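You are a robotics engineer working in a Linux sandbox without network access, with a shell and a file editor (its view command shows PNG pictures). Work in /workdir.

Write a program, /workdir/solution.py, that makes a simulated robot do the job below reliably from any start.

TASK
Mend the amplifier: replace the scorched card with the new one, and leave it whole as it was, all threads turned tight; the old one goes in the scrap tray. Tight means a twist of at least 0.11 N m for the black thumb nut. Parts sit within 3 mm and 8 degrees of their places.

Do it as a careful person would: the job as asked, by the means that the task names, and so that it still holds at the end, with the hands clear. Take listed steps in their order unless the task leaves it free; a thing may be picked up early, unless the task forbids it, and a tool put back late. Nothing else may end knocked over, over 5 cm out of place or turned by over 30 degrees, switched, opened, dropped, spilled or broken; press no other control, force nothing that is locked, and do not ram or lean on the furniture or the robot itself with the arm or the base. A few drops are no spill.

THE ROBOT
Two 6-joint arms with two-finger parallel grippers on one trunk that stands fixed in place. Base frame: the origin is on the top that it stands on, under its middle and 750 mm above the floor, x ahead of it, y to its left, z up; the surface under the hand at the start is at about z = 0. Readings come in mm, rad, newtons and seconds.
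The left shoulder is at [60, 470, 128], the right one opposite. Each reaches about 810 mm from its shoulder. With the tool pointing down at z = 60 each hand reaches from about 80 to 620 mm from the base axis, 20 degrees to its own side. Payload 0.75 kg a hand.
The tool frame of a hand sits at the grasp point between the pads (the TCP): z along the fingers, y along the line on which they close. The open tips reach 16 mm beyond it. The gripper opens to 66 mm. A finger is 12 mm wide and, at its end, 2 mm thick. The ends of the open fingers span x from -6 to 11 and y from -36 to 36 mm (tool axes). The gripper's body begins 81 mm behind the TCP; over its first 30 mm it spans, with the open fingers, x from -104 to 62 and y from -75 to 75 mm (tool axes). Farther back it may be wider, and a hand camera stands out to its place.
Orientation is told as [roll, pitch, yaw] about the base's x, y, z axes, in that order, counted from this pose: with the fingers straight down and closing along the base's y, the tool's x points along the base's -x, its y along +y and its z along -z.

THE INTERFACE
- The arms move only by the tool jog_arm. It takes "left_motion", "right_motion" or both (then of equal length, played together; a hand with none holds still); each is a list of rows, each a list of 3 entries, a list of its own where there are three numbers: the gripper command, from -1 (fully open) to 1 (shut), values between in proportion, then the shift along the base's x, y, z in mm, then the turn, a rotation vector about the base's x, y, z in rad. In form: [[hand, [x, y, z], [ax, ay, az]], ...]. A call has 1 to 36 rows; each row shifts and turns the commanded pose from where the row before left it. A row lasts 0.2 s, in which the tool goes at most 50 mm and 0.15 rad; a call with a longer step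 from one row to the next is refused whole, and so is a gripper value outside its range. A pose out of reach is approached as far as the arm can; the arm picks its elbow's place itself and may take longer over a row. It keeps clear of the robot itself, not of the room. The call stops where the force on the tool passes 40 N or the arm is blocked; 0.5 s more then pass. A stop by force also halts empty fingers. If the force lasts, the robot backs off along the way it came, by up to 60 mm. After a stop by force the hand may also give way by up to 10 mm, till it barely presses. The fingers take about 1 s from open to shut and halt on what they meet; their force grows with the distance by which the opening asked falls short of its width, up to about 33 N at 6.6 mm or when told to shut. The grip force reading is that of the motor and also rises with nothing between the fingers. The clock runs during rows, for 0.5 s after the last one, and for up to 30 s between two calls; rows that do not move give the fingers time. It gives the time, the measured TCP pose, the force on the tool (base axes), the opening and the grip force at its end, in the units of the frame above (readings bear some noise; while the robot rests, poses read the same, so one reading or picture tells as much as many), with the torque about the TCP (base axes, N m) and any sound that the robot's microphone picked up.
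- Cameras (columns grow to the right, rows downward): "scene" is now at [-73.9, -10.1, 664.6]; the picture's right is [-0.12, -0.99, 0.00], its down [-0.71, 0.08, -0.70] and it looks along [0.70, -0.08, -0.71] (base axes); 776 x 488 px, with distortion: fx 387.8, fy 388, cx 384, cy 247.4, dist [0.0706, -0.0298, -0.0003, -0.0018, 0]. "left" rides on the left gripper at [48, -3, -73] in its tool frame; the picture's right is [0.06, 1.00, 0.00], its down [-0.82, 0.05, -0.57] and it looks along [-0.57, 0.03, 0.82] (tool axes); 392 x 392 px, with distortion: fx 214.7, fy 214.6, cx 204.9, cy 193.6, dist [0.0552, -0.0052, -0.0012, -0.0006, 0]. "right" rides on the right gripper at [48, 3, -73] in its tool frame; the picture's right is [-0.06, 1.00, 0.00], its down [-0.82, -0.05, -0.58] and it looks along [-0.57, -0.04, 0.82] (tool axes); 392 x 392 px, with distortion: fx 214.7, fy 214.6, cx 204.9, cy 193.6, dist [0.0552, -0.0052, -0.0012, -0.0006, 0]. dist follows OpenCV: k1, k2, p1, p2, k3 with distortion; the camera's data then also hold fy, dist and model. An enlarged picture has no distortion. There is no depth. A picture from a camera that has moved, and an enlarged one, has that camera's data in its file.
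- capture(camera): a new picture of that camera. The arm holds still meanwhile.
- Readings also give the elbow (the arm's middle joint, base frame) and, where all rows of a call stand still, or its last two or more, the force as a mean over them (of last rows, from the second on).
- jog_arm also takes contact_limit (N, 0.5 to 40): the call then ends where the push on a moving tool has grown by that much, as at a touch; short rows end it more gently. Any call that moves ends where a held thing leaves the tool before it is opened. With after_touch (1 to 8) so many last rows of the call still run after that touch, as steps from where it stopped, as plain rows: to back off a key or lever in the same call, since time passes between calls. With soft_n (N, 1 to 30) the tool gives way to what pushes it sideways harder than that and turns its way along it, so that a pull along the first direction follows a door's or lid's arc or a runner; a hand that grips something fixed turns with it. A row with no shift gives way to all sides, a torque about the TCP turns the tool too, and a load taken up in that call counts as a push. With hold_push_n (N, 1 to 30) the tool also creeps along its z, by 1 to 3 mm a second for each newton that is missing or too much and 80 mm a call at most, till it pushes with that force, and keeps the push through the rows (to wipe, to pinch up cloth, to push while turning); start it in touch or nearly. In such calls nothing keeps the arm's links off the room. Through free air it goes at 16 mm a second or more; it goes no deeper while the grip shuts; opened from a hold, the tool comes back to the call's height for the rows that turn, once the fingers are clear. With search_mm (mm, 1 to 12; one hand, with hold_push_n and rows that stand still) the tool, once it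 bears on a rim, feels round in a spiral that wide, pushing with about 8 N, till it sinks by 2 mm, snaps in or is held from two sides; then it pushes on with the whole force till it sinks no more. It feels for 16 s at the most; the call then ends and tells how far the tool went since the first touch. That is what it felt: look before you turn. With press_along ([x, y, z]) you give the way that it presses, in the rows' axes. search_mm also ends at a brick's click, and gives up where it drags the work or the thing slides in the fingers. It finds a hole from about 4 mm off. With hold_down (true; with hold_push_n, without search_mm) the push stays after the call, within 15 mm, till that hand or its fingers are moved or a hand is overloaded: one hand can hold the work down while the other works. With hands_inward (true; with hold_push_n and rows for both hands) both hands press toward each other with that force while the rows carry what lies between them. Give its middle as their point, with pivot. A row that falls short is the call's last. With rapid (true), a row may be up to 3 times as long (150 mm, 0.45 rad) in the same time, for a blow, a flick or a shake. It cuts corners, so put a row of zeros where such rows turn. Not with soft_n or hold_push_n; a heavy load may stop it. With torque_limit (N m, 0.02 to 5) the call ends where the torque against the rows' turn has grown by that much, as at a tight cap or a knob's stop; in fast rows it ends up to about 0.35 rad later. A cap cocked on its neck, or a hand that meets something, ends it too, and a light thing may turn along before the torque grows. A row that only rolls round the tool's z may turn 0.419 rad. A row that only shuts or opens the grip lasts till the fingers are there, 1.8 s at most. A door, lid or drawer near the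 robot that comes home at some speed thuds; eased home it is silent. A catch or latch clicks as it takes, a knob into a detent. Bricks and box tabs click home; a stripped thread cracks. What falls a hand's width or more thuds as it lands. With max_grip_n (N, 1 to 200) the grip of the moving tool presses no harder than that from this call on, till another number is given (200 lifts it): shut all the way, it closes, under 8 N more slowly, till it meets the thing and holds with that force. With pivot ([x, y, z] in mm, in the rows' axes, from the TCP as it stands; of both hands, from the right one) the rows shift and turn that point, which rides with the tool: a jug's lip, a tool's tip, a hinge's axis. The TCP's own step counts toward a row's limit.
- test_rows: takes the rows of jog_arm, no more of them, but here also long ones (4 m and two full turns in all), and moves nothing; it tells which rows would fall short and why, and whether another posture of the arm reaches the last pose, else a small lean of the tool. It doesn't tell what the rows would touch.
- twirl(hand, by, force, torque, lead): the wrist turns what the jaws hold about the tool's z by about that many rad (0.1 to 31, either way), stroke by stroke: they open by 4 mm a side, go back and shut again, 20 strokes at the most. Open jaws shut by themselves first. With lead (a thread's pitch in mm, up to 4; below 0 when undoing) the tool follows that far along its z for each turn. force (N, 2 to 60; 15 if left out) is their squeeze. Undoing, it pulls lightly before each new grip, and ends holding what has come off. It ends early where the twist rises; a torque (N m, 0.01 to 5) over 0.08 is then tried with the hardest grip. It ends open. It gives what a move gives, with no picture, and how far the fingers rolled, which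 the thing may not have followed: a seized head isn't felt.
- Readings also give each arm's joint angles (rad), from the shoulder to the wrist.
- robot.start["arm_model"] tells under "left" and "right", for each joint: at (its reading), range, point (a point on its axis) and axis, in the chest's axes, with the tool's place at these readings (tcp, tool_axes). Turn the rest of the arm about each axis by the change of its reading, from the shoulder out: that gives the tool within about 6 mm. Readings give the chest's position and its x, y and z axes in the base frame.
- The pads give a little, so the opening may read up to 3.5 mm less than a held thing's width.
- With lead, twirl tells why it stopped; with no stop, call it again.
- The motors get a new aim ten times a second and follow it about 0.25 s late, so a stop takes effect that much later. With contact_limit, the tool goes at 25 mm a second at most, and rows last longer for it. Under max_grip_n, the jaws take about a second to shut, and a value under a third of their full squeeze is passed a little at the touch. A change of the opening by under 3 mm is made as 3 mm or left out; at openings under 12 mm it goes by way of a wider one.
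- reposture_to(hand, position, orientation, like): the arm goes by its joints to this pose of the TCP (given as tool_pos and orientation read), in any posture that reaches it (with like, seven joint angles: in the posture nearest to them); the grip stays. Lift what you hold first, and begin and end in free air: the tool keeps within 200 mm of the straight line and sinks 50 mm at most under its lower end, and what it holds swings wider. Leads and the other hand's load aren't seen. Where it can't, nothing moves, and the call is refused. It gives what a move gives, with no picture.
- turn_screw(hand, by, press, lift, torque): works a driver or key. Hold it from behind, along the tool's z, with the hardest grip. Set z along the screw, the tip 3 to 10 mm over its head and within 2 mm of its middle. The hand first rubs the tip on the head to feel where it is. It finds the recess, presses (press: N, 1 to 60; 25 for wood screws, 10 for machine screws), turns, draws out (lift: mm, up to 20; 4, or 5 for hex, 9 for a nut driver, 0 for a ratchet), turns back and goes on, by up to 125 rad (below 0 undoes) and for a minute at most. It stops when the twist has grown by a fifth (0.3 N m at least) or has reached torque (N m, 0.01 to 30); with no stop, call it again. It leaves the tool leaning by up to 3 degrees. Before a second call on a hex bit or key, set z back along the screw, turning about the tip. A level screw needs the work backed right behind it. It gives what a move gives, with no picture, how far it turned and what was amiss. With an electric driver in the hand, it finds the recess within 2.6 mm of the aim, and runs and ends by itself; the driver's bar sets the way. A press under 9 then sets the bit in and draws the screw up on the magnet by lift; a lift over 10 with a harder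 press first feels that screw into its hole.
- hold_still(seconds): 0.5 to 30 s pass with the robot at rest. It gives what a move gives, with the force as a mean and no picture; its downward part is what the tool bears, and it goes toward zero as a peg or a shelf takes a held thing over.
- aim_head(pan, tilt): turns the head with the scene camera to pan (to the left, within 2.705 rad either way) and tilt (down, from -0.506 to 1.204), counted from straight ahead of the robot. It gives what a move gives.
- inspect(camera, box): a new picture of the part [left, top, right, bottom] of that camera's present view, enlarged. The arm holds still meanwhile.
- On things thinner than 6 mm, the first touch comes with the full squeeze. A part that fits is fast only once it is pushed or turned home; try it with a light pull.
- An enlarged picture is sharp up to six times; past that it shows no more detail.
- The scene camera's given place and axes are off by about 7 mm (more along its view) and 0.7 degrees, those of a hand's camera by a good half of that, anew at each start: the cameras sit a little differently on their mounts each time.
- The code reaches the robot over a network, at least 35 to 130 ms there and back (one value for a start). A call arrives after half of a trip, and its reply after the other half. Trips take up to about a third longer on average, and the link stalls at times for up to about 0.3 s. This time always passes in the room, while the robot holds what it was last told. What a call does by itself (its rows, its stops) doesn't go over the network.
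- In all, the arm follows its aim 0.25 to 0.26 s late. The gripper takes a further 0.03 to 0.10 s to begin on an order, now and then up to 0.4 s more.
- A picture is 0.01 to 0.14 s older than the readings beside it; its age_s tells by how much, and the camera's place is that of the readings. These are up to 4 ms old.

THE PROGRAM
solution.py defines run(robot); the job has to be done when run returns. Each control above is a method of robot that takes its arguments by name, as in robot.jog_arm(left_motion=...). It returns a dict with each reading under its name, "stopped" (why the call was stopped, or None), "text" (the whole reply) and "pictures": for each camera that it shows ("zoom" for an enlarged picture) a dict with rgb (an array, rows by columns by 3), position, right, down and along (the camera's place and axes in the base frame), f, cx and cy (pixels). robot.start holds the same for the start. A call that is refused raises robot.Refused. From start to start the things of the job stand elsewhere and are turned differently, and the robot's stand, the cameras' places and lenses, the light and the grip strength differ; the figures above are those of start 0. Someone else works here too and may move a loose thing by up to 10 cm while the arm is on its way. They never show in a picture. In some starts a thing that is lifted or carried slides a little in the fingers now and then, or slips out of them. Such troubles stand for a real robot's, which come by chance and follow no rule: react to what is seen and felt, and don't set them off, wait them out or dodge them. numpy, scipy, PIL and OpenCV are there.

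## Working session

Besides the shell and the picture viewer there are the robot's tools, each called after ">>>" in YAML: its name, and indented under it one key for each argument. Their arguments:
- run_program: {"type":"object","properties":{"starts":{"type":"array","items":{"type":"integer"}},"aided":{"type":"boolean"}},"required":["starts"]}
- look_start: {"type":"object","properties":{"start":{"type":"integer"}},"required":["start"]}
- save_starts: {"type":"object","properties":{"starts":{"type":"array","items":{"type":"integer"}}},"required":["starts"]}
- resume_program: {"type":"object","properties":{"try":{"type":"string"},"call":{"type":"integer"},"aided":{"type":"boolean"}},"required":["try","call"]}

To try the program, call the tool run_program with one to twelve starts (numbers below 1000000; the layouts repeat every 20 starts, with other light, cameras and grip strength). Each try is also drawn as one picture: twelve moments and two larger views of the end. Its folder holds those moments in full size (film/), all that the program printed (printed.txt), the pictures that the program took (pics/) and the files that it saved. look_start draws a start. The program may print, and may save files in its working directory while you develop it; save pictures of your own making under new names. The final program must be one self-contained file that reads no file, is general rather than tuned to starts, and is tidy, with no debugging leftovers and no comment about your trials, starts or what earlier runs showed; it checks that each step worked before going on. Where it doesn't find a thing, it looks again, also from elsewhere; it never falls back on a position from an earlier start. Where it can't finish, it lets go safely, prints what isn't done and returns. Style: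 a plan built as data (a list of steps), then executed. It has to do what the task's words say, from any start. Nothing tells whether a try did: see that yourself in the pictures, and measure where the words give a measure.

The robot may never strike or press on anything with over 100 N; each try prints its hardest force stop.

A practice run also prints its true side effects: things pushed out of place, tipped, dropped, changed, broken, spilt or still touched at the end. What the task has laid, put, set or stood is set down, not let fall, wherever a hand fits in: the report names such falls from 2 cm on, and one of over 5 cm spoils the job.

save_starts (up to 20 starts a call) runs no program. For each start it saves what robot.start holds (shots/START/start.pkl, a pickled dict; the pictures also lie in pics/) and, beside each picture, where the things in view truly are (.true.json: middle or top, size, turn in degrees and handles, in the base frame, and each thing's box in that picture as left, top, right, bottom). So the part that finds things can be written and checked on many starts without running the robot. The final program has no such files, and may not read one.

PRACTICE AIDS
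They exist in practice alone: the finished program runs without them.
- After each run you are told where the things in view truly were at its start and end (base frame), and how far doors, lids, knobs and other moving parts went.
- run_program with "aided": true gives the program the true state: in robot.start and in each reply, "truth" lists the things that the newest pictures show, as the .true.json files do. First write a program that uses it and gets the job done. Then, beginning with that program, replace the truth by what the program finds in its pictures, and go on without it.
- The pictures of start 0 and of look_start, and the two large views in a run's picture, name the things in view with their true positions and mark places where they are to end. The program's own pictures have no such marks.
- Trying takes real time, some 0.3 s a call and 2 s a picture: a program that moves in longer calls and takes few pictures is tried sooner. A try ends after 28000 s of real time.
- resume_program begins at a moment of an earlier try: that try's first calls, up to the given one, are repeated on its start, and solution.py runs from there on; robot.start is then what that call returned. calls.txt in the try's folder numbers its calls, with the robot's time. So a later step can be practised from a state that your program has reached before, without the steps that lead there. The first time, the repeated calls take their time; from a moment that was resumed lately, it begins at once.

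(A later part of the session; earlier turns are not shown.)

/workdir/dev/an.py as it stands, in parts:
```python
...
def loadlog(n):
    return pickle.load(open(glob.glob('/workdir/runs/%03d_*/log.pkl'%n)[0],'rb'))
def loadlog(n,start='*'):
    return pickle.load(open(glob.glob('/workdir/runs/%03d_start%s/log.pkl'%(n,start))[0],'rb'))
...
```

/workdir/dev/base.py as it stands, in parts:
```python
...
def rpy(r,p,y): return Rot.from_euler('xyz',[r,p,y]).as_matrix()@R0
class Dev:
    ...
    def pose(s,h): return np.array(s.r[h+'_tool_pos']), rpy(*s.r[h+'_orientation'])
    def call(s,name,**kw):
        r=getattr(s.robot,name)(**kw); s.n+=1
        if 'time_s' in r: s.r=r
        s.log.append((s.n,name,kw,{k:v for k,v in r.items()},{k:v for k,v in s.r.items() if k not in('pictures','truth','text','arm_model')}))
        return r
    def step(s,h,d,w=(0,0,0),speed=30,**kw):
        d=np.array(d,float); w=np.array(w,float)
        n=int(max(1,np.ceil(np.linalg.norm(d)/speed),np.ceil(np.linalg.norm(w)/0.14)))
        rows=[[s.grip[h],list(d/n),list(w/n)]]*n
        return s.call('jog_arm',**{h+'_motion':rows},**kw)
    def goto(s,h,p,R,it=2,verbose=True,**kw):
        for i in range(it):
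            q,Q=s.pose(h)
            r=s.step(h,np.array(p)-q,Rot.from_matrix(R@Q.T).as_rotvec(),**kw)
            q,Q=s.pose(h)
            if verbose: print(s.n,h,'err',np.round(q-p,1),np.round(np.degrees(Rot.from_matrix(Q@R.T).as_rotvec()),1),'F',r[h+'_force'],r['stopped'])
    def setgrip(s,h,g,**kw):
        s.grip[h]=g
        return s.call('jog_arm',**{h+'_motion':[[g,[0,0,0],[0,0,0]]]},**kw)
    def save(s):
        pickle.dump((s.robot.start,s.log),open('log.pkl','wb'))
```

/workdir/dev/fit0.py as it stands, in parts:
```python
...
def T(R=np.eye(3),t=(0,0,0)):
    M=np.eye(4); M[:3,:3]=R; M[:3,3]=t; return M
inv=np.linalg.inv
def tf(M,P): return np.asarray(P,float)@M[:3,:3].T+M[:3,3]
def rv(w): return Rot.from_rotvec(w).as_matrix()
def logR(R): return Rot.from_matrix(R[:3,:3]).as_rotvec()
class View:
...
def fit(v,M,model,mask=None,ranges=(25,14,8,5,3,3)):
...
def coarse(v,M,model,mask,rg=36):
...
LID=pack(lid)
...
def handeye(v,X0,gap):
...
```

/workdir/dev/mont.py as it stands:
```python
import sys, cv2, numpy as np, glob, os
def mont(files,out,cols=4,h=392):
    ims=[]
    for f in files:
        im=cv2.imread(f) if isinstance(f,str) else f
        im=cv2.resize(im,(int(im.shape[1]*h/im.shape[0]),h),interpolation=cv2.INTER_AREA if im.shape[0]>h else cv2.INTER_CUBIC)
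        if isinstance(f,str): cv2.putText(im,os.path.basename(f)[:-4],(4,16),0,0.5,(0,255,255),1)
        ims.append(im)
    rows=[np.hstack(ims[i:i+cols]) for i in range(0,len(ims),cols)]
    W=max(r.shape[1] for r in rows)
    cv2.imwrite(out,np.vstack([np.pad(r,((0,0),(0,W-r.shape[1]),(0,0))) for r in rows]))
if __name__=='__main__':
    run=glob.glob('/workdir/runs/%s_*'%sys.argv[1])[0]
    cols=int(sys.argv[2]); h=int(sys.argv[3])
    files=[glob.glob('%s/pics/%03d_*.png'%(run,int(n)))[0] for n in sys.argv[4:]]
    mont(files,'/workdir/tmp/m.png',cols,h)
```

```bash
cd /workdir
cat > dev/proto.py <<'EOF'
class Pro(Dev):
    def __init__(s,robot):
        super().__init__(robot); s.X={}; s.E={'left':np.eye(4),'right':np.eye(4)}
    def read(s,h):
        p,R=s.pose(h); return T(R,p)
    def true(s,h): return s.E[h]@s.read(h)
    def go(s,h,p,R,it=2,**kw):
        M=inv(s.E[h])@T(R,p); s.goto(h,M[:3,3],M[:3,:3],it=it,**kw)
    def calib(s,h):
        s.setgrip(h,0.2); gap=s.r[h+'_finger_gap']
        v=View(s.call('inspect',camera=h,box=[130,105,280,255])['pictures']['zoom'])
        s.X[h],q=handeye(v,inv(s.read(h))@v.read,gap); print('handeye',h,s.X[h][:3,3],q)
    def locate(s,h,model,W):
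        v=View(s.call('capture',camera=h)['pictures'][h])
        mask=cv2.dilate((v.rgb.mean(2)<50).astype(np.float32),np.ones((7,7))); mask[:130]=0
        M=coarse(v,inv(s.true(h)@s.X[h])@W,model,mask)
        M,good,res,uv=fit(v,M,model,mask,ranges=(10,6,5,4,3,3))
        tool=W@inv(M)@inv(s.X[h]); s.E[h]=tool@inv(s.read(h))
        print('locate',h,good.sum(),tool[:3,3].round(1),(tool[:3,3]-s.read(h)[:3,3]).round(1),np.degrees(logR(s.E[h])).round(1))
    def say(s,h,r):
        extra=r['text'].split('time_s')[0]+' | '+' '.join(l for l in r['text'].split('\n') if not any(l.startswith(k) for k in ('left','right','chest','head','time')))
        print(s.n,h,'t',r['time_s'],s.true(h)[:3,3].round(1),np.round(r[h+'_orientation'],2),'gap',r[h+'_finger_gap'],r[h+'_grip_force'],'F',r[h+'_force'],r[h+'_moment'],r['stopped'],extra)
np.set_printoptions(precision=2,suppress=True,linewidth=200)
EOF
cat > dev/e3.py <<'EOF'
def run(robot):
    D=Pro(robot)
    try:
        y0=[t for t in robot.start['truth'] if t['name']=='amplifier lid'][0]['centre'][1]
        W=T(t=(340,y0,0))
        D.step('right',[-50,-150,0])
        h='left'
        D.goto(h,(230,y0+300,100),rpy(0,0,0),it=1,verbose=False); D.calib(h)
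        D.grip[h]=-0.2
        D.go(h,(289,y0+81,125),rpy(0,0,0),verbose=False); D.locate(h,LID,W)
        D.go(h,(289,y0+81,105),rpy(0,0,0),verbose=False); D.locate(h,LID,W)
        D.go(h,(289,y0+81,85),rpy(0,0,0),it=3); D.locate(h,LID,W)
        D.go(h,(289,y0+81,85),rpy(0,0,0),it=2)
        D.call('inspect',camera=h,box=[130,105,280,255])
        for k in range(3):
            r=D.call('twirl',hand=h,by=-12,force=20,lead=-1.0); D.say(h,r)
            D.call('inspect',camera=h,box=[130,105,280,255])
            print([t for t in r['truth'] if 'nut' in t['name']][:1])
            if r[h+'_finger_gap']<24: break
    finally:
        D.save()
EOF
cat dev/base.py dev/fit0.py dev/proto.py dev/e3.py > solution.py
```

```text
(no output)
```

>>> run_program:
  starts: [5]
  aided: true

```text
start 5: the program ran to its end; ended at 149 s after 23 calls; force stops 0; side effects: ps lid is still touched; picture: runs/006_start5/film.png
truly, at the start (base frame, mm): amplifier lid middle [340.0, 20.0, 76.0], turned -90.0 degrees; new card middle [315.0, 237.0, 14.0], turned -171.0 degrees; black thumb nut middle [289.0, 101.0, 73.0], turned -90.0 degrees; black thumb nut middle [391.0, 101.0, 73.0], turned -90.0 degrees; black thumb nut middle [289.0, -61.0, 73.0], turned -90.0 degrees; black thumb nut middle [391.0, -61.0, 73.0], turned -90.0 degrees; scrap top [390.0, -250.0, 9.0], turned -90.0 degrees; bench amplifier middle [335.0, 20.0, 40.0], turned -90.0 degrees; scrap tray middle [390.0, -250.0, 16.0], turned -90.0 degrees; repair tray middle [330.0, 20.0, 7.0], turned -90.0 degrees; amplifier leaflet middle [597.0, -117.0, 133.0], turned -86.0 degrees; team t-shirt middle [602.0, 262.0, 44.0], its own corners (two of the hem, then the upper outer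 ends) [[509.0, 255.0, 3.0], [612.0, 281.0, 2.0], [521.0, 138.0, 12.0], [534.0, 322.0, 1.0]], the middle of its top edge [711.0, 231.0, 4.0], 12% lying open
truly, at the end (base frame, mm): amplifier lid middle [350.0, 11.0, 76.0], turned -87.0 degrees; new card middle [315.0, 237.0, 14.0], turned -171.0 degrees; black thumb nut middle [294.0, 89.0, 73.0], turned -63.0 degrees; black thumb nut middle [396.0, 94.0, 73.0], turned -87.0 degrees; black thumb nut middle [303.0, -73.0, 73.0], turned -87.0 degrees; black thumb nut middle [405.0, -67.0, 73.0], turned -87.0 degrees; scrap top [390.0, -250.0, 9.0], turned -90.0 degrees; bench amplifier middle [344.0, 10.0, 40.0], turned -87.0 degrees; repair tray middle [330.0, 20.0, 7.0], turned -90.0 degrees; scrap tray middle [390.0, -250.0, 16.0], turned -90.0 degrees; team t-shirt middle [602.0, 262.0, 44.0], its own corners (two of the hem, then the upper outer ends) [[509.0, 255.0, 3.0], [612.0, 281.0, 2.0], [521.0, 138.0, 12.0], [534.0, 322.0, 1.0]], the middle of its top edge [711.0, 231.0, 4.0], 12% lying open; amplifier leaflet middle [597.0, -117.0, 133.0], turned -86.0 degrees
handeye left [ 45.42  -4.21 -74.64] 0.78125
locate left 135 [293.3 101.7 124.9] [ 2.8  0.6 -0.5] [ 1.5  0.4 -3. ]
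locate left 119 [288.2 101.6  97.6] [ 2.4  1.5 -4. ] [ 1.  -1.9 -3.2]
11 left err [-4.1 -0.6  3.9] [-0.1 -0.1 -0.7] F [-2.9, 4.8, 1.3] None
12 left err [-0.5  0.6  0.4] [-0.1  0.1 -0.3] F [-4.4, 4.5, 0.5] None
13 left err [-0.4  0.6 -2.1] [0.2 0.3 0.1] F [-2.9, 3.9, -0.4] None
locate left 93 [288.6 102.2  82.2] [ 2.7  2.3 -4.7] [ 0.6 -2.1 -3.5]
15 left err [1.7 0.4 0.1] [ 0.  -0.1  0. ] F [-5.9, 9.0, -1.4] None
16 left err [1.9 0.3 0.2] [ 0.1 -0.1  0.3] F [-1.3, 5.0, 0.8] None
18 left t 88.3 [290.6 102.1  82.9] [0.04 0.02 1.61] gap 66.0 0.0 F [-1.9, 2.1, 0.6] [-0.09, 0.01, 0.02] None  | fingers rolled: -1.623 strokes: 5
[{'name': 'black thumb nut', 'centre': [289.0, 101.0, 73.0], 'size': [22.0, 22.0, 14.0], 'yaw': -14.0, 'tilt': 0, 'foot_top_z': [66.0, 80.0]}]
20 left t 144.7 [280.4 104.   71.4] [-0.03  0.08 -0.56] gap 66.0 0.0 F [-2.2, 2.8, -0.7] [-0.09, -0.01, 0.07] it turns too hard, or the strokes slip, at about 0.18 N m  | fingers rolled: -0.367 strokes: 2 stopped: it turns too hard, or the strokes slip, at about 0.18 N m
[{'name': 'black thumb nut', 'centre': [294.0, 89.0, 73.0], 'size': [22.0, 22.0, 14.0], 'yaw': -63.0, 'tilt': 0, 'foot_top_z': [66.0, 80.0]}]
22 left t 149.2 [279.6 104.4  71.2] [-0.03  0.08 -0.56] gap 0.0 7.9 F [1.8, -3.2, 2.4] [0.19, 0.03, -0.02] the jaws are shut, and hold nothing  | fingers rolled: 0.0 strokes: 0 stopped: the jaws are shut, and hold nothing
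[{'name': 'black thumb nut', 'centre': [294.0, 89.0, 73.0], 'size': [22.0, 22.0, 14.0], 'yaw': -63.0, 'tilt': 0, 'foot_top_z': [66.0, 80.0]}]
```

```bash
cd /workdir && ls runs/006_start5/pics | grep png | tr '\n' ' '; tail -8 runs/006_start5/calls.txt; python3 - <<'EOF'
import sys,glob; sys.path.insert(0,'dev')
from mont import mont
from an import *
mont(sorted(glob.glob('runs/006_start5/pics/*zoom.png'))[1:],'tmp/m.png',4,392)
s,log=loadlog(6)
for n,name,kw,r,rd in log[15:]:
    if 'time_s' in r: print(n,name,rd['left_tool_pos'],rd['left_joint angles'],rd.get("left joints allow a turn about the tool's z of"))
EOF
```

```text
000_left.png 000_right.png 000_scene.png 005_zoom.png 008_left.png 012_left.png 016_left.png 019_zoom.png 022_zoom.png 025_zoom.png 027_zoom.png 16 14.7 s jog_arm
17 14.7 s inspect
18 88.3 s twirl
19 88.3 s inspect
20 144.7 s twirl
21 144.8 s inspect
22 149.2 s twirl
23 149.3 s inspect
16 jog_arm [288.3, 99.1, 89.9] [1.004, 0.337, 0.0, 1.581, 0.037, 1.236, 1.056] [4.014, -1.92]
18 twirl [287.9, 99.9, 87.5] [0.997, 0.335, 0.0, 1.593, 0.051, 1.22, 2.588] None
20 twirl [277.2, 101.1, 76.4] [1.011, 0.358, 0.0, 1.599, 0.066, 1.243, 0.431] None
22 twirl [276.4, 101.4, 76.2] [1.011, 0.358, 0.0, 1.599, 0.066, 1.244, 0.426] None
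```

View /workdir/tmp/m.png

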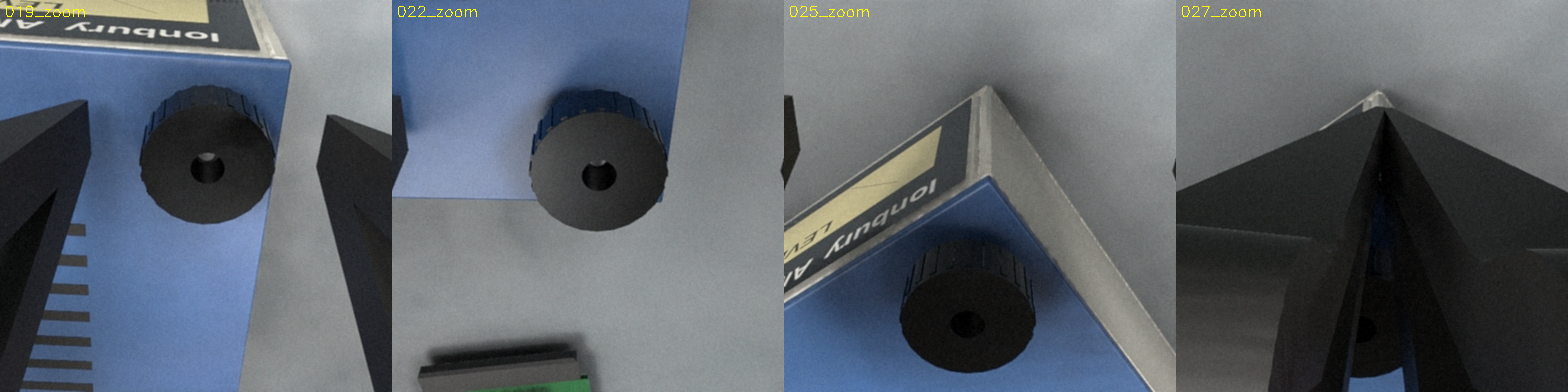

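```bash
cd /workdir && cat > dev/kin.py <<'EOF'
class Kin:
    def __init__(s,m,chest):
        k=[0,1,3,4,5,6]; s.k=k
        s.at=np.array(m['at'])[k]; s.pt=np.array(m['point'])[k]+chest; s.ax=np.array(m['axis'])[k]; s.range=np.array(m['range'])[k]
        s.tool=T(Rot.from_matrix(np.array(m['tool_axes']).T).as_matrix(),np.array(m['tcp'])+chest)
    def fk(s,q,jac=False):
        M=np.eye(4); A=[];P=[]
        for a,p,d in zip(s.ax,s.pt,q-s.at):
            A.append(M[:3,:3]@a); P.append(tf(M,p)); R=rv(a/np.linalg.norm(a)*d); M=M@T(R,p-R@p)
        M=M@s.tool
        if jac: return M,np.vstack([np.cross(A,M[:3,3]-np.array(P)).T,np.array(A).T])
        return M
    def ik(s,G,q):
        q=np.array(q,float)
        for i in range(30):
            M,J=s.fk(q,True); e=np.r_[G[:3,3]-M[:3,3],logR(G@inv(M))*200]; J[3:]*=200
            if np.linalg.norm(e)<.01: break
            d=np.linalg.solve(J.T@J+np.eye(6)*20,J.T@e); q+=d/max(1,abs(d).max()/.4)
        return q
EOF
cat > tmp/a7.py <<'EOF'
import sys; sys.path.insert(0,'/workdir/dev')
from an import loadlog
from fit0 import *
from base import rpy
exec(open('dev/kin.py').read())
np.set_printoptions(precision=1,suppress=True,linewidth=200,sign=' ',floatmode='fixed')
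start,log=loadlog(4); h='left'
K=Kin(start['arm_model'][h],np.array(start['chest position']))
cmd=T(rpy(*start[h+'_orientation']),start[h+'_tool_pos']); qc=K.ik(cmd,K.at); qm=K.at
for n,name,kw,r,rd in log:
    if name=='jog_arm' and h+'_motion' in kw:
        for g,d,w in kw[h+'_motion']: cmd=T(rv(w)@cmd[:3,:3],cmd[:3,3]+d)
        q0,m0=qc,qm; qm=np.array(rd[h+'_joint angles'])[K.k]; qc=K.ik(cmd,qm)
        M,J=K.fk(qm,True); tau=-J.T@np.r_[np.array(rd[h+'_force'])/1000,rd[h+'_moment']]
        f=lambda a,w=6,p=0:' '.join(f'{x:{w}.{p}f}' for x in a)
        print(f'{n:2d} dcmd',f((qc-q0)*1e3,5),'| cmd-q',f((qc-qm)*1e3,4),'| tau',f(tau,5,2),'|',np.array(rd[h+'_tool_pos'])-M[:3,3])
EOF
python3 tmp/a7.py
```

```text
 2 dcmd    28   142    -7    -1  -156    33 | cmd-q    4   13  -17    1    5    5 | tau  0.46 -0.24 -1.53  0.22 -1.20  0.12 | [-0.3  0.2 -0.5]
 3 dcmd     4    12   -18    -2     4     6 | cmd-q    6   14  -24   -1    9    9 | tau  0.13 -1.38 -3.60  0.08 -2.14  0.06 | [ 0.1  0.3 -0.2]
 4 dcmd     2     2    -8    -0     6     2 | cmd-q    5   12  -21   -1    8    8 | tau -0.09 -1.11 -3.56 -0.06 -2.26  0.12 | [-0.2  0.2  0.5]
 6 dcmd    92   -75   286    -0  -210    92 | cmd-q    2   -8   -5   -1    1    3 | tau -0.06 -0.02  3.07  0.02  2.21  0.10 | [-0.0  0.0 -0.0]
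 7 dcmd    -3   -20    16     1    -6    -5 | cmd-q   -1   -9   -6    2    3   -2 | tau -0.34 -0.30  3.12 -0.07  2.35 -0.01 | [ 0.2  0.0  0.5]
 8 dcmd    -3     1    -3     4     4    -6 | cmd-q   -3   -6   -9    6    7   -8 | tau  0.21 -0.02  2.63  0.15  1.93 -0.01 | [ 0.1  0.1 -0.3]
10 dcmd  -178   218  -346     5   131  -180 | cmd-q   -3   17  -30    3   15   -5 | tau  0.05 -1.01 -3.50  0.03 -2.38 -0.08 | [ 0.5 -0.0 -0.1]
11 dcmd     0    19   -16    -5     5     3 | cmd-q   -3   13  -22   -1    9   -2 | tau -0.27 -1.23 -3.90 -0.11 -2.62 -0.08 | [-0.3  0.2 -0.1]
12 dcmd    -0    -2     6    -5    -6     2 | cmd-q   -4   11  -15    0    5    2 | tau -0.34 -0.05 -0.70 -0.21 -0.62  0.02 | [ 0.1  0.1 -0.3]
14 dcmd     0    -3     7     1    -3  -795 | cmd-q    3    8  -10  -17   -2    3 | tau -0.23 -0.56 -2.67 -0.21 -1.94 -0.11 | [-0.3  0.1 -0.5]
15 dcmd     5    -3     4   -16    -8    -0 | cmd-q    8    4   -8  -19    1    6 | tau  0.15  1.31  2.04 -0.08  1.01 -0.12 | [ 0.2  0.1  0.3]
16 dcmd     6    -4     3    -2     4     5 | cmd-q   14   -0   -8  -19    5   11 | tau  0.01  1.01  2.44 -0.09  1.58 -0.00 | [ 0.1 -0.3  0.6]
18 dcmd     3   -14    18     6   -16  -769 | cmd-q   16  -12    9  -24  -27    4 | tau  0.05  0.06  0.68  0.05  0.47 -0.08 | [-0.3 -0.5 -0.5]
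19 dcmd     3    -3    -0   -12   -12    -5 | cmd-q   15  -15    9  -26  -31    4 | tau  0.42 -0.61 -0.79  0.06 -0.43 -0.08 | [-0.2 -0.4 -0.5]
20 dcmd    -0    -4     0    -2    -5     1 | cmd-q   15  -18   10  -26  -27    5 | tau  0.62 -0.35  0.57  0.15  0.57 -0.07 | [-0.1 -0.1 -0.5]
22 dcmd    -8    60  -107    20   127  2362 | cmd-q   -5    3  -10   13   -6    2 | tau -0.23 -1.16 -3.92 -0.18 -2.77  0.06 | [ 0.0  0.0  0.9]
23 dcmd   -13   -41    90    23  -105     4 | cmd-q  -11  -20    3   17   -7   -5 | tau -0.46  0.55  3.93 -0.05  2.99  0.10 | [-0.1 -0.1 -0.5]
24 dcmd    -6   -25    10     2     0    -6 | cmd-q  -11  -21    2   15   -3  -10 | tau  0.02  0.73  4.02  0.01  3.01 -0.06 | [ 0.7  0.7 -0.1]
26 dcmd   151    79  -168    10   107  -653 | cmd-q    3   13  -32    4   18  -10 | tau -0.16 -0.87 -2.68  0.00 -2.03 -0.11 | [-0.3 -0.3  0.6]
27 dcmd    15    23   -14   -22    -1     2 | cmd-q    7   16  -28   -1   10   -4 | tau -0.04 -0.91 -3.52 -0.05 -2.80 -0.00 | [-0.1 -0.2 -0.2]
28 dcmd     5     1     3    -7    -7     8 | cmd-q    7   15  -23   -1   11    3 | tau  0.56 -0.62 -2.58  0.18 -2.09  0.03 | [-0.4 -0.3 -0.6]
30 dcmd   -55  -153   299   226  -419  -122 | cmd-q   -4  -19   -3    9   -2   -6 | tau  0.53  0.09  3.53 -0.12  2.70 -0.07 | [-0.2  0.3  0.3]
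31 dcmd   -11   -26     9    14    -5   -15 | cmd-q   -3  -14  -10    2    8   -4 | tau  0.06  0.45  3.76 -0.32  2.65 -0.05 | [-0.7 -0.2 -0.2]
32 dcmd    -0     2    -4    -8     7     5 | cmd-q   -4  -13  -16   -7   15    3 | tau  0.17 -0.55  1.99 -0.08  1.80  0.08 | [-0.1 -0.1  0.4]
35 dcmd  -384  -582   834  -228    27  -312 | cmd-q   -2    2    1  -14   -5   -1 | tau  0.24  0.19  2.71 -0.06  1.79 -0.11 | [ 0.4 -0.1  0.7]
36 dcmd    -0    -0     0     0    -0    -0 | cmd-q   -2    8   -4  -12   -5   -1 | tau -0.15  0.22  2.98 -0.34  1.77 -0.15 | [ 0.4  0.1 -0.3]
38 dcmd    -0     0    -0     0     0    -0 | cmd-q   -2    8   -4  -12   -6   -1 | tau  0.12 -0.31  1.40  0.02  1.22 -0.07 | [ 0.3  0.1 -0.3]
40 dcmd    -0    -0     0     0    -0    -0 | cmd-q   -2    8   -4  -12   -6    1 | tau -0.12 -0.09  0.68 -0.20  0.60 -0.10 | [ 0.2  0.3 -0.3]
42 dcmd    -0    -0     0     0     0    -0 | cmd-q   -2    8   -4  -10   -3    1 | tau -0.33  0.04  1.57 -0.21  0.93 -0.02 | [ 0.2  0.1 -0.1]
```

```bash
cd /workdir && cat > dev/e4.py <<'EOF'
def run(robot):
    D=Pro(robot)
    try:
        h='left'; K=Kin(robot.start['arm_model'][h],np.array(robot.start['chest position']))
        print(robot.test_rows(left_motion=[[-1,[0,0,0],[0,0,0]]]))
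        print(robot.test_rows(left_motion=[[-1,[300,0,0],[0,0,0]]])['text'])
        r=D.call('reposture_to',hand=h,position=[330,110,150],orientation=[0,0,0]); D.say(h,r)
        cmd=T(rpy(0,0,0),[330,110,150]); qc=K.ik(cmd,np.array(r[h+'_joint angles'])[K.k]); out=[]
        def to(q):
            nonlocal cmd
            G=K.fk(q); r=D.step(h,G[:3,3]-cmd[:3,3],logR(G@inv(cmd))); cmd=G
            out.append((q.copy(),np.array(r[h+'_joint angles'])[K.k],K.ik(D.read(h),q),r[h+'_force'],r[h+'_moment']))
        to(qc)
        for d in [10]*4+[3]*6+[-6]*8+[-2]*6+[40]+[0]*2+[-40]+[0]*2:
            qc=qc+d*1e-3*np.array([1,-1,1,1,1,1]); to(qc)
        pickle.dump(out,open('fr.pkl','wb'))
    finally:
        D.save()
EOF
cat dev/base.py dev/fit0.py dev/kin.py dev/proto.py dev/e4.py > solution.py
```

```text
(no output)
```

>>> run_program:
  starts: [5,6]

```text
start 5: the program ran to its end; ended at 26 s after 34 calls; force stops 0; side effects: none; picture: runs/007_start5/film.png
truly, at the start (base frame, mm): amplifier lid middle [340.0, 20.0, 76.0], turned -90.0 degrees; new card middle [315.0, 237.0, 14.0], turned -171.0 degrees; black thumb nut middle [289.0, 101.0, 73.0], turned -90.0 degrees; black thumb nut middle [391.0, 101.0, 73.0], turned -90.0 degrees; black thumb nut middle [289.0, -61.0, 73.0], turned -90.0 degrees; black thumb nut middle [391.0, -61.0, 73.0], turned -90.0 degrees; scrap top [390.0, -250.0, 9.0], turned -90.0 degrees; bench amplifier middle [335.0, 20.0, 40.0], turned -90.0 degrees; scrap tray middle [390.0, -250.0, 16.0], turned -90.0 degrees; repair tray middle [330.0, 20.0, 7.0], turned -90.0 degrees; amplifier leaflet middle [597.0, -117.0, 133.0], turned -86.0 degrees; team t-shirt middle [602.0, 262.0, 44.0],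 its own corners (two of the hem, then the upper outer ends) [[509.0, 255.0, 3.0], [612.0, 281.0, 2.0], [521.0, 138.0, 12.0], [534.0, 322.0, 1.0]], the middle of its top edge [711.0, 231.0, 4.0], 12% lying open
truly, at the end (base frame, mm): amplifier lid middle [340.0, 20.0, 76.0], turned -90.0 degrees; new card middle [315.0, 237.0, 14.0], turned -171.0 degrees; black thumb nut middle [289.0, 101.0, 73.0], turned -90.0 degrees; black thumb nut middle [391.0, 101.0, 73.0], turned -90.0 degrees; black thumb nut middle [289.0, -61.0, 73.0], turned -90.0 degrees; black thumb nut middle [391.0, -61.0, 73.0], turned -90.0 degrees; scrap top [390.0, -250.0, 9.0], turned -90.0 degrees; bench amplifier middle [335.0, 20.0, 40.0], turned -90.0 degrees; repair tray middle [330.0, 20.0, 7.0], turned -90.0 degrees; scrap tray middle [390.0, -250.0, 16.0], turned -90.0 degrees; amplifier leaflet middle [597.0, -117.0, 133.0], turned -86.0 degrees; team t-shirt middle [602.0, 262.0, 44.0], its own corners (two of the hem, then the upper outer ends) [[509.0, 255.0, 3.0], [612.0, 281.0, 2.0], [521.0, 138.0, 12.0], [534.0, 322.0, 1.0]], the middle of its top edge [711.0, 231.0, 4.0], 12% lying open
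{'stopped': None, 'text': 'every row is in reach', 'every row is in reach': '', 'pictures': {}}
left hand would fall short: row 1 (row 1: the arm is stretched; short by 157.0 mm and 0.0 rad; no clear posture reaches the last pose from here)
1 left t 1.1 [331.1 112.4 147.3] [ 0.  0. -0.] gap 66.0 0.1 F [1.2, 0.2, 3.3] [0.05, 0.08, -0.1] None  |

start 6: the program ran to its end; ended at 27 s after 34 calls; force stops 0; side effects: none; picture: runs/007_start6/film.png
truly, at the start (base frame, mm): amplifier lid middle [340.0, 20.0, 76.0], turned -90.0 degrees; new card middle [295.0, 247.0, 14.0], turned 7.0 degrees; black thumb nut middle [289.0, 101.0, 73.0], turned -90.0 degrees; black thumb nut middle [391.0, 101.0, 73.0], turned -90.0 degrees; black thumb nut middle [289.0, -61.0, 73.0], turned -90.0 degrees; black thumb nut middle [391.0, -61.0, 73.0], turned -90.0 degrees; scrap top [390.0, -250.0, 9.0], turned -90.0 degrees; bench amplifier middle [335.0, 20.0, 40.0], turned -90.0 degrees; repair tray middle [330.0, 20.0, 7.0], turned -90.0 degrees; scrap tray middle [390.0, -250.0, 16.0], turned -90.0 degrees; team t-shirt middle [602.0, 262.0, 44.0], its own corners (two of the hem, then the upper outer ends) [[509.0, 255.0, 3.0], [612.0, 281.0, 2.0], [521.0, 138.0, 12.0], [534.0, 322.0, 1.0]], the middle of its top edge [711.0, 231.0, 4.0], 12% lying open; amplifier leaflet middle [602.0, -153.0, 133.0], turned -88.0 degrees
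truly, at the end (base frame, mm): amplifier lid middle [340.0, 20.0, 76.0], turned -90.0 degrees; new card middle [295.0, 247.0, 14.0], turned 7.0 degrees; black thumb nut middle [289.0, 101.0, 73.0], turned -90.0 degrees; black thumb nut middle [391.0, 101.0, 73.0], turned -90.0 degrees; black thumb nut middle [289.0, -61.0, 73.0], turned -90.0 degrees; black thumb nut middle [391.0, -61.0, 73.0], turned -90.0 degrees; scrap top [390.0, -250.0, 9.0], turned -90.0 degrees; bench amplifier middle [335.0, 20.0, 40.0], turned -90.0 degrees; repair tray middle [330.0, 20.0, 7.0], turned -90.0 degrees; scrap tray middle [390.0, -250.0, 16.0], turned -90.0 degrees; team t-shirt middle [602.0, 262.0, 44.0], its own corners (two of the hem, then the upper outer ends) [[509.0, 255.0, 3.0], [612.0, 281.0, 2.0], [521.0, 138.0, 12.0], [534.0, 322.0, 1.0]], the middle of its top edge [711.0, 231.0, 4.0], 12% lying open; amplifier leaflet middle [602.0, -153.0, 133.0], turned -88.0 degrees
{'stopped': None, 'text': 'every row is in reach', 'every row is in reach': '', 'pictures': {}}
left hand would fall short: row 1 (row 1: the arm is stretched; short by 163.0 mm and 0.0 rad; no clear posture reaches the last pose from here)
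1 left t 1.3 [331.1 112.2 147.1] [0.01 0.   0.  ] gap 66.0 0.0 F [0.8, -1.6, 3.2] [0.04, 0.02, -0.17] None  |
```

```bash
cd /workdir && python3 - <<'EOF'
import pickle,numpy as np
f=lambda a,w=6,p=0:' '.join(f'{x:{w}.{p}f}' for x in a)
for s in (5,6):
    o=pickle.load(open(f'runs/007_start{s}/fr.pkl','rb')); print(s)
    for qc,qm,qi,F,M in o: print(f((qc-o[0][0])[:1]*1e3,4),'| cmd-q',f((qc-qm)*1e3,4),'| cmd-ik',f((qc-qi)*1e3,4) if s==5 else '',F,M if s==5 else '')
EOF
```

```text
5
   0 | cmd-q    5   -5   -5    1    1    6 | cmd-ik    5   -5   -5    0    1    6 [1.4, 0.1, 3.0] [0.07, 0.09, -0.12]
  10 | cmd-q    7  -15   -5   -1    6    9 | cmd-ik    7  -14   -7   -1    7   11 [3.8, -4.2, 2.4] [-0.05, -0.15, -0.13]
  20 | cmd-q    5  -25   -1    5    2    5 | cmd-ik    5  -24   -2    4    2    6 [5.1, -6.1, 0.6] [0.03, -0.11, -0.14]
  30 | cmd-q    4  -34   -1    5   -2    7 | cmd-ik    5  -32   -2    3    1    7 [7.7, -9.4, -0.5] [-0.08, -0.1, -0.11]
  40 | cmd-q    7  -31   -2    4    3    8 | cmd-ik    7  -31    0    3    0    8 [6.6, -8.4, -0.1] [-0.07, -0.17, -0.13]
  43 | cmd-q    5  -29   -6    6    4    4 | cmd-ik    5  -28   -5    4    5    3 [7.7, -10.0, 0.5] [0.01, -0.06, -0.13]
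  46 | cmd-q    8  -29   -4   -0    3    5 | cmd-ik    7  -29   -4    0    4    4 [6.5, -9.5, -0.5] [-0.04, -0.13, -0.09]
  49 | cmd-q    6  -30   -5    3    5    5 | cmd-ik    6  -28   -5    1    5    3 [7.7, -9.4, -0.2] [-0.02, -0.08, -0.12]
  52 | cmd-q    5  -26   -7    4   -1    2 | cmd-ik    6  -25   -8    3   -1    3 [2.3, -2.3, -2.0] [-0.06, -0.14, -0.09]
  55 | cmd-q    6  -29   -4    5   -5    2 | cmd-ik    6  -29   -4    4   -5    2 [3.6, -3.7, -1.4] [-0.05, -0.12, -0.12]
  58 | cmd-q    2  -30   -1    8   -2    0 | cmd-ik    2  -29   -1    8   -2    0 [7.6, -9.8, 0.6] [0.1, -0.03, -0.13]
  52 | cmd-q   -4  -24   -7    2   -8   -6 | cmd-ik   -3  -24   -7    1  -10   -5 [-2.1, 2.1, -3.2] [-0.06, -0.13, 0.06]
  46 | cmd-q   -4  -18  -13   -4   -5   -4 | cmd-ik   -4  -17  -14   -4   -4   -2 [-3.6, 3.8, -3.4] [0.09, 0.11, 0.13]
  40 | cmd-q   -7  -12  -17   -1   -1   -6 | cmd-ik   -7  -12  -17   -0   -1   -6 [-4.3, 4.5, -2.1] [0.04, 0.11, 0.1]
  34 | cmd-q   -6  -10  -16   -2   -2   -3 | cmd-ik   -5   -9  -15   -3   -3   -4 [-5.6, 6.7, -2.4] [0.02, 0.12, 0.11]
  28 | cmd-q   -5  -12   -8   -4   -8   -4 | cmd-ik   -5  -10   -9   -5   -7   -6 [-6.9, 9.1, -2.4] [-0.1, 0.01, 0.11]
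  22 | cmd-q   -6   -8  -14   -3   -7   -3 | cmd-ik   -5   -8  -14   -5   -7   -4 [-7.1, 7.5, -2.1] [0.03, 0.08, 0.13]
  16 | cmd-q   -5   -9  -13   -2   -9   -4 | cmd-ik   -5   -8  -14   -3   -8   -4 [-7.1, 8.1, -1.6] [0.07, 0.1, 0.1]
  10 | cmd-q   -5  -12  -11   -3  -10   -3 | cmd-ik   -5  -11  -11   -3  -10   -5 [-7.6, 9.1, -1.5] [0.03, 0.16, 0.12]
   8 | cmd-q   -7  -10  -13   -0   -7   -5 | cmd-ik   -6   -9  -12   -1   -6   -5 [-5.3, 5.8, -1.4] [0.06, 0.1, 0.11]
   6 | cmd-q   -6  -10   -9   -2   -9   -5 | cmd-ik   -6  -10  -10   -1   -8   -5 [-8.2, 8.5, -1.9] [-0.08, 0.05, 0.11]
   4 | cmd-q   -6  -11  -11   -0   -5   -5 | cmd-ik   -7  -11  -10    1   -6   -7 [-4.9, 5.3, -1.8] [0.02, 0.1, 0.13]
   2 | cmd-q   -6   -9  -13   -0   -4   -6 | cmd-ik   -6   -7  -14   -0   -2   -6 [-6.4, 7.2, -1.9] [-0.02, 0.08, 0.11]
   0 | cmd-q   -5   -7  -15   -2   -6   -4 | cmd-ik   -5   -7  -15   -2   -4   -3 [-6.7, 8.5, -1.7] [-0.04, 0.05, 0.07]
  -2 | cmd-q   -5   -9  -16   -3   -6   -5 | cmd-ik   -6   -7  -15   -3   -6   -3 [-6.7, 7.2, -2.4] [0.06, 0.12, 0.08]
  38 | cmd-q    3  -35    3    1   -1    4 | cmd-ik    4  -35    5    0   -1    4 [7.6, -10.2, 0.8] [-0.06, -0.11, -0.08]
  38 | cmd-q    3  -33    3   -1   -1    4 | cmd-ik    4  -34    4   -2   -2    4 [6.5, -8.5, 0.0] [-0.06, -0.11, -0.09]
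  38 | cmd-q    3  -33    2   -1   -1    4 | cmd-ik    4  -34    4   -2   -2    4 [8.1, -9.1, -0.8] [-0.09, -0.12, -0.08]
  -2 | cmd-q   -2  -14   -9   -4   -8   -5 | cmd-ik   -2  -14   -7   -6   -8   -4 [-7.4, 8.0, -1.5] [0.07, 0.1, 0.12]
  -2 | cmd-q   -2  -16   -7   -3   -6   -3 | cmd-ik   -1  -14   -8   -5   -6   -2 [-7.2, 7.9, -1.8] [0.1, 0.12, 0.08]
  -2 | cmd-q   -2  -16   -7   -3   -6   -3 | cmd-ik   -1  -15   -7   -5   -7   -2 [-7.5, 8.7, -1.6] [0.0, 0.13, 0.1]
6
   0 | cmd-q    5   -4   -5    1    1    4 | cmd-ik  [1.4, -0.9, 3.7] 
  10 | cmd-q    5  -14   -7   -1    6    7 | cmd-ik  [3.3, -4.4, 1.9] 
  20 | cmd-q    3  -24   -4    5    2    7 | cmd-ik  [5.1, -7.7, 0.5] 
  30 | cmd-q    4  -26   -8    3    5    1 | cmd-ik  [6.3, -6.5, 0.0] 
  40 | cmd-q    4  -27   -7    3    6    4 | cmd-ik  [8.3, -10.0, 1.0] 
  43 | cmd-q    3  -25   -7    4   -3    4 | cmd-ik  [2.0, -1.7, -2.3] 
  46 | cmd-q    3  -28   -4    2   -0    3 | cmd-ik  [5.1, -8.0, -0.1] 
  49 | cmd-q    2  -27   -1    3    1    5 | cmd-ik  [7.6, -10.1, 0.4] 
  52 | cmd-q    3  -27   -5    6    4    6 | cmd-ik  [7.8, -9.7, 1.3] 
  55 | cmd-q    5  -28   -6   -0   -0    7 | cmd-ik  [4.2, -6.1, -1.1] 
  58 | cmd-q    2  -26   -5    3    3    7 | cmd-ik  [7.9, -10.2, 1.3] 
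  52 | cmd-q   -4  -20  -11   -3   -3    1 | cmd-ik  [-0.7, -0.2, -2.0] 
  46 | cmd-q   -6  -14  -13   -2    3   -4 | cmd-ik  [-0.1, -1.8, 0.2] 
  40 | cmd-q   -7   -8  -19   -1    3   -6 | cmd-ik  [-5.3, 6.1, -2.0] 
  34 | cmd-q   -6   -5  -20   -2   -0   -7 | cmd-ik  [-6.2, 6.2, -1.3] 
  28 | cmd-q   -5   -4  -19   -1   -1   -8 | cmd-ik  [-6.6, 8.6, -2.3] 
  22 | cmd-q   -6   -2  -21   -1   -0  -10 | cmd-ik  [-6.5, 7.0, -2.5] 
  16 | cmd-q   -5   -5  -20   -0   -0   -9 | cmd-ik  [-7.5, 7.8, -2.0] 
  10 | cmd-q   -5   -4  -25   -1    4   -5 | cmd-ik  [-7.3, 7.8, -1.7] 
   8 | cmd-q   -4   -5  -21   -3    2   -1 | cmd-ik  [-6.2, 7.9, -2.5] 
   6 | cmd-q   -2   -7  -18   -5   -2   -2 | cmd-ik  [-7.5, 8.0, -2.2] 
   4 | cmd-q   -4   -7  -18   -4    3   -2 | cmd-ik  [-4.3, 2.4, -0.6] 
   2 | cmd-q   -3   -5  -20   -6    1   -2 | cmd-ik  [-6.1, 6.9, -2.1] 
   0 | cmd-q   -2   -4  -19   -8   -1   -3 | cmd-ik  [-6.6, 8.0, -1.8] 
  -2 | cmd-q   -4   -6  -16    1   -3   -3 | cmd-ik  [-6.7, 8.3, -2.4] 
  38 | cmd-q    2  -28   -2    4    4    8 | cmd-ik  [8.3, -9.4, 0.0] 
  38 | cmd-q    2  -28   -4    4    2    8 | cmd-ik  [7.9, -8.9, 1.2] 
  38 | cmd-q    2  -28   -4    4    2    8 | cmd-ik  [7.3, -9.4, 0.5] 
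  -2 | cmd-q   -5  -13   -9   -1   -6   -8 | cmd-ik  [-8.2, 8.1, -1.9] 
  -2 | cmd-q   -5  -13   -9   -1   -4   -8 | cmd-ik  [-6.0, 8.0, -1.5] 
  -2 | cmd-q   -5  -15   -9   -1   -4   -8 | cmd-ik  [-7.2, 7.0, -1.8] 
```

```bash
cd /workdir
cat > tmp/a8.py <<'EOF'
import sys; sys.path.insert(0,'/workdir/dev')
from an import loadlog
from fit0 import *
from base import rpy
exec(open('dev/kin.py').read())
np.set_printoptions(precision=2,suppress=True,linewidth=200)
for st in (5,6,7):
  start,log=loadlog(5,st)
  for h in ('left','right'):
    K=Kin(start['arm_model'][h],np.array(start['chest position'])); a=[];b=[];c=[]
    for n,name,kw,r,rd in log:
        if name=='capture' and kw['camera']==h:
            v=View(r['pictures'][h]); t1=T(rpy(*rd[h+'_orientation']),rd[h+'_tool_pos']); t2=K.fk(np.array(rd[h+'_joint angles'])[K.k])
            a.append((inv(t1)@v.read)[:3,3]); b.append((inv(t2)@v.read)[:3,3]); c.append(t1[:3,3]-t2[:3,3])
    print(st,h,np.mean(a,0),np.std(a,0),np.mean(b,0),np.std(b,0),np.mean(c,0),np.std(c,0))
start,log=loadlog(5,5)
for n,name,kw,r,rd in log[2:13]:
    print(n,name,rd['left_tool_pos'],rd['left_orientation'],rd['left_joint angles'],[p['position'] for p in r['pictures'].values()])
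EOF
python3 tmp/a8.py
```

```text
5 left [ 47.39  -2.95 -73.86] [0.32 0.52 0.12] [ 47.4   -3.02 -73.77] [0.34 0.49 0.36] [ 0.05 -0.01 -0.08] [0.2  0.24 0.36]
5 right [ 47.16   2.77 -73.36] [0.5  0.63 0.16] [ 47.11   2.8  -73.37] [0.5  0.73 0.33] [0.05 0.08 0.  ] [0.24 0.14 0.4 ]
6 left [ 47.84  -2.58 -73.67] [0.32 0.35 0.21] [ 47.86  -2.72 -73.5 ] [0.33 0.36 0.33] [-0.06 -0.09 -0.16] [0.25 0.27 0.28]
6 right [ 48.04   3.17 -73.22] [0.6  0.28 0.16] [ 48.07   3.04 -73.15] [0.54 0.33 0.23] [ 0.09 -0.12 -0.08] [0.24 0.12 0.17]
7 left [ 48.09  -2.74 -73.52] [0.21 0.32 0.18] [ 47.9   -2.93 -73.54] [0.16 0.19 0.38] [ 0.1  -0.17 -0.03] [0.15 0.25 0.39]
7 right [ 48.17   2.58 -73.38] [0.31 0.51 0.25] [ 48.09   2.62 -73.48] [0.41 0.48 0.32] [-0.02  0.09  0.1 ] [0.28 0.3  0.3 ]
3 jog_arm [228.7, 360.3, 67.4] [-0.007, -0.007, -0.002] [0.574, -0.37, 0.0, 2.513, 0.003, 0.99, 0.571] []
4 jog_arm [228.0, 360.8, 66.4] [-0.007, -0.007, -0.002] [0.574, -0.37, 0.0, 2.515, 0.003, 0.988, 0.571] []
5 capture [228.0, 360.8, 66.4] [-0.007, -0.007, -0.002] [0.574, -0.37, 0.0, 2.515, 0.003, 0.988, 0.571] [array([180.2, 357.9, 139.8])]
6 inspect [228.0, 360.8, 66.4] [-0.007, -0.007, -0.002] [0.574, -0.37, 0.0, 2.515, 0.003, 0.988, 0.571] [array([180.2, 357.9, 139.8])]
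7 jog_arm [227.5, 360.4, 65.4] [-0.009, -0.006, -0.005] [0.574, -0.37, 0.0, 2.52, 0.007, 0.984, 0.565] []
8 capture [227.5, 360.4, 65.4] [-0.009, -0.006, -0.005] [0.574, -0.37, 0.0, 2.52, 0.007, 0.984, 0.565] [array([179.4, 358. , 139.2])]
9 inspect [227.5, 360.4, 65.4] [-0.009, -0.006, -0.005] [0.574, -0.37, 0.0, 2.52, 0.007, 0.984, 0.565] [array([179.4, 358. , 139.2])]
10 jog_arm [227.5, 360.9, 65.3] [-0.007, -0.006, -0.003] [0.574, -0.37, 0.0, 2.52, 0.003, 0.984, 0.567] []
11 capture [227.5, 360.9, 65.3] [-0.007, -0.006, -0.003] [0.574, -0.37, 0.0, 2.52, 0.003, 0.984, 0.567] [array([179.5, 358.4, 138.9])]
12 inspect [227.5, 360.9, 65.3] [-0.007, -0.006, -0.003] [0.574, -0.37, 0.0, 2.52, 0.003, 0.984, 0.567] [array([179.5, 358.4, 138.9])]
13 jog_arm [226.8, 362.9, 158.3] [0.0, 0.01, 0.0] [0.565, -0.508, 0.0, 2.283, 0.007, 1.375, 0.562] []
```

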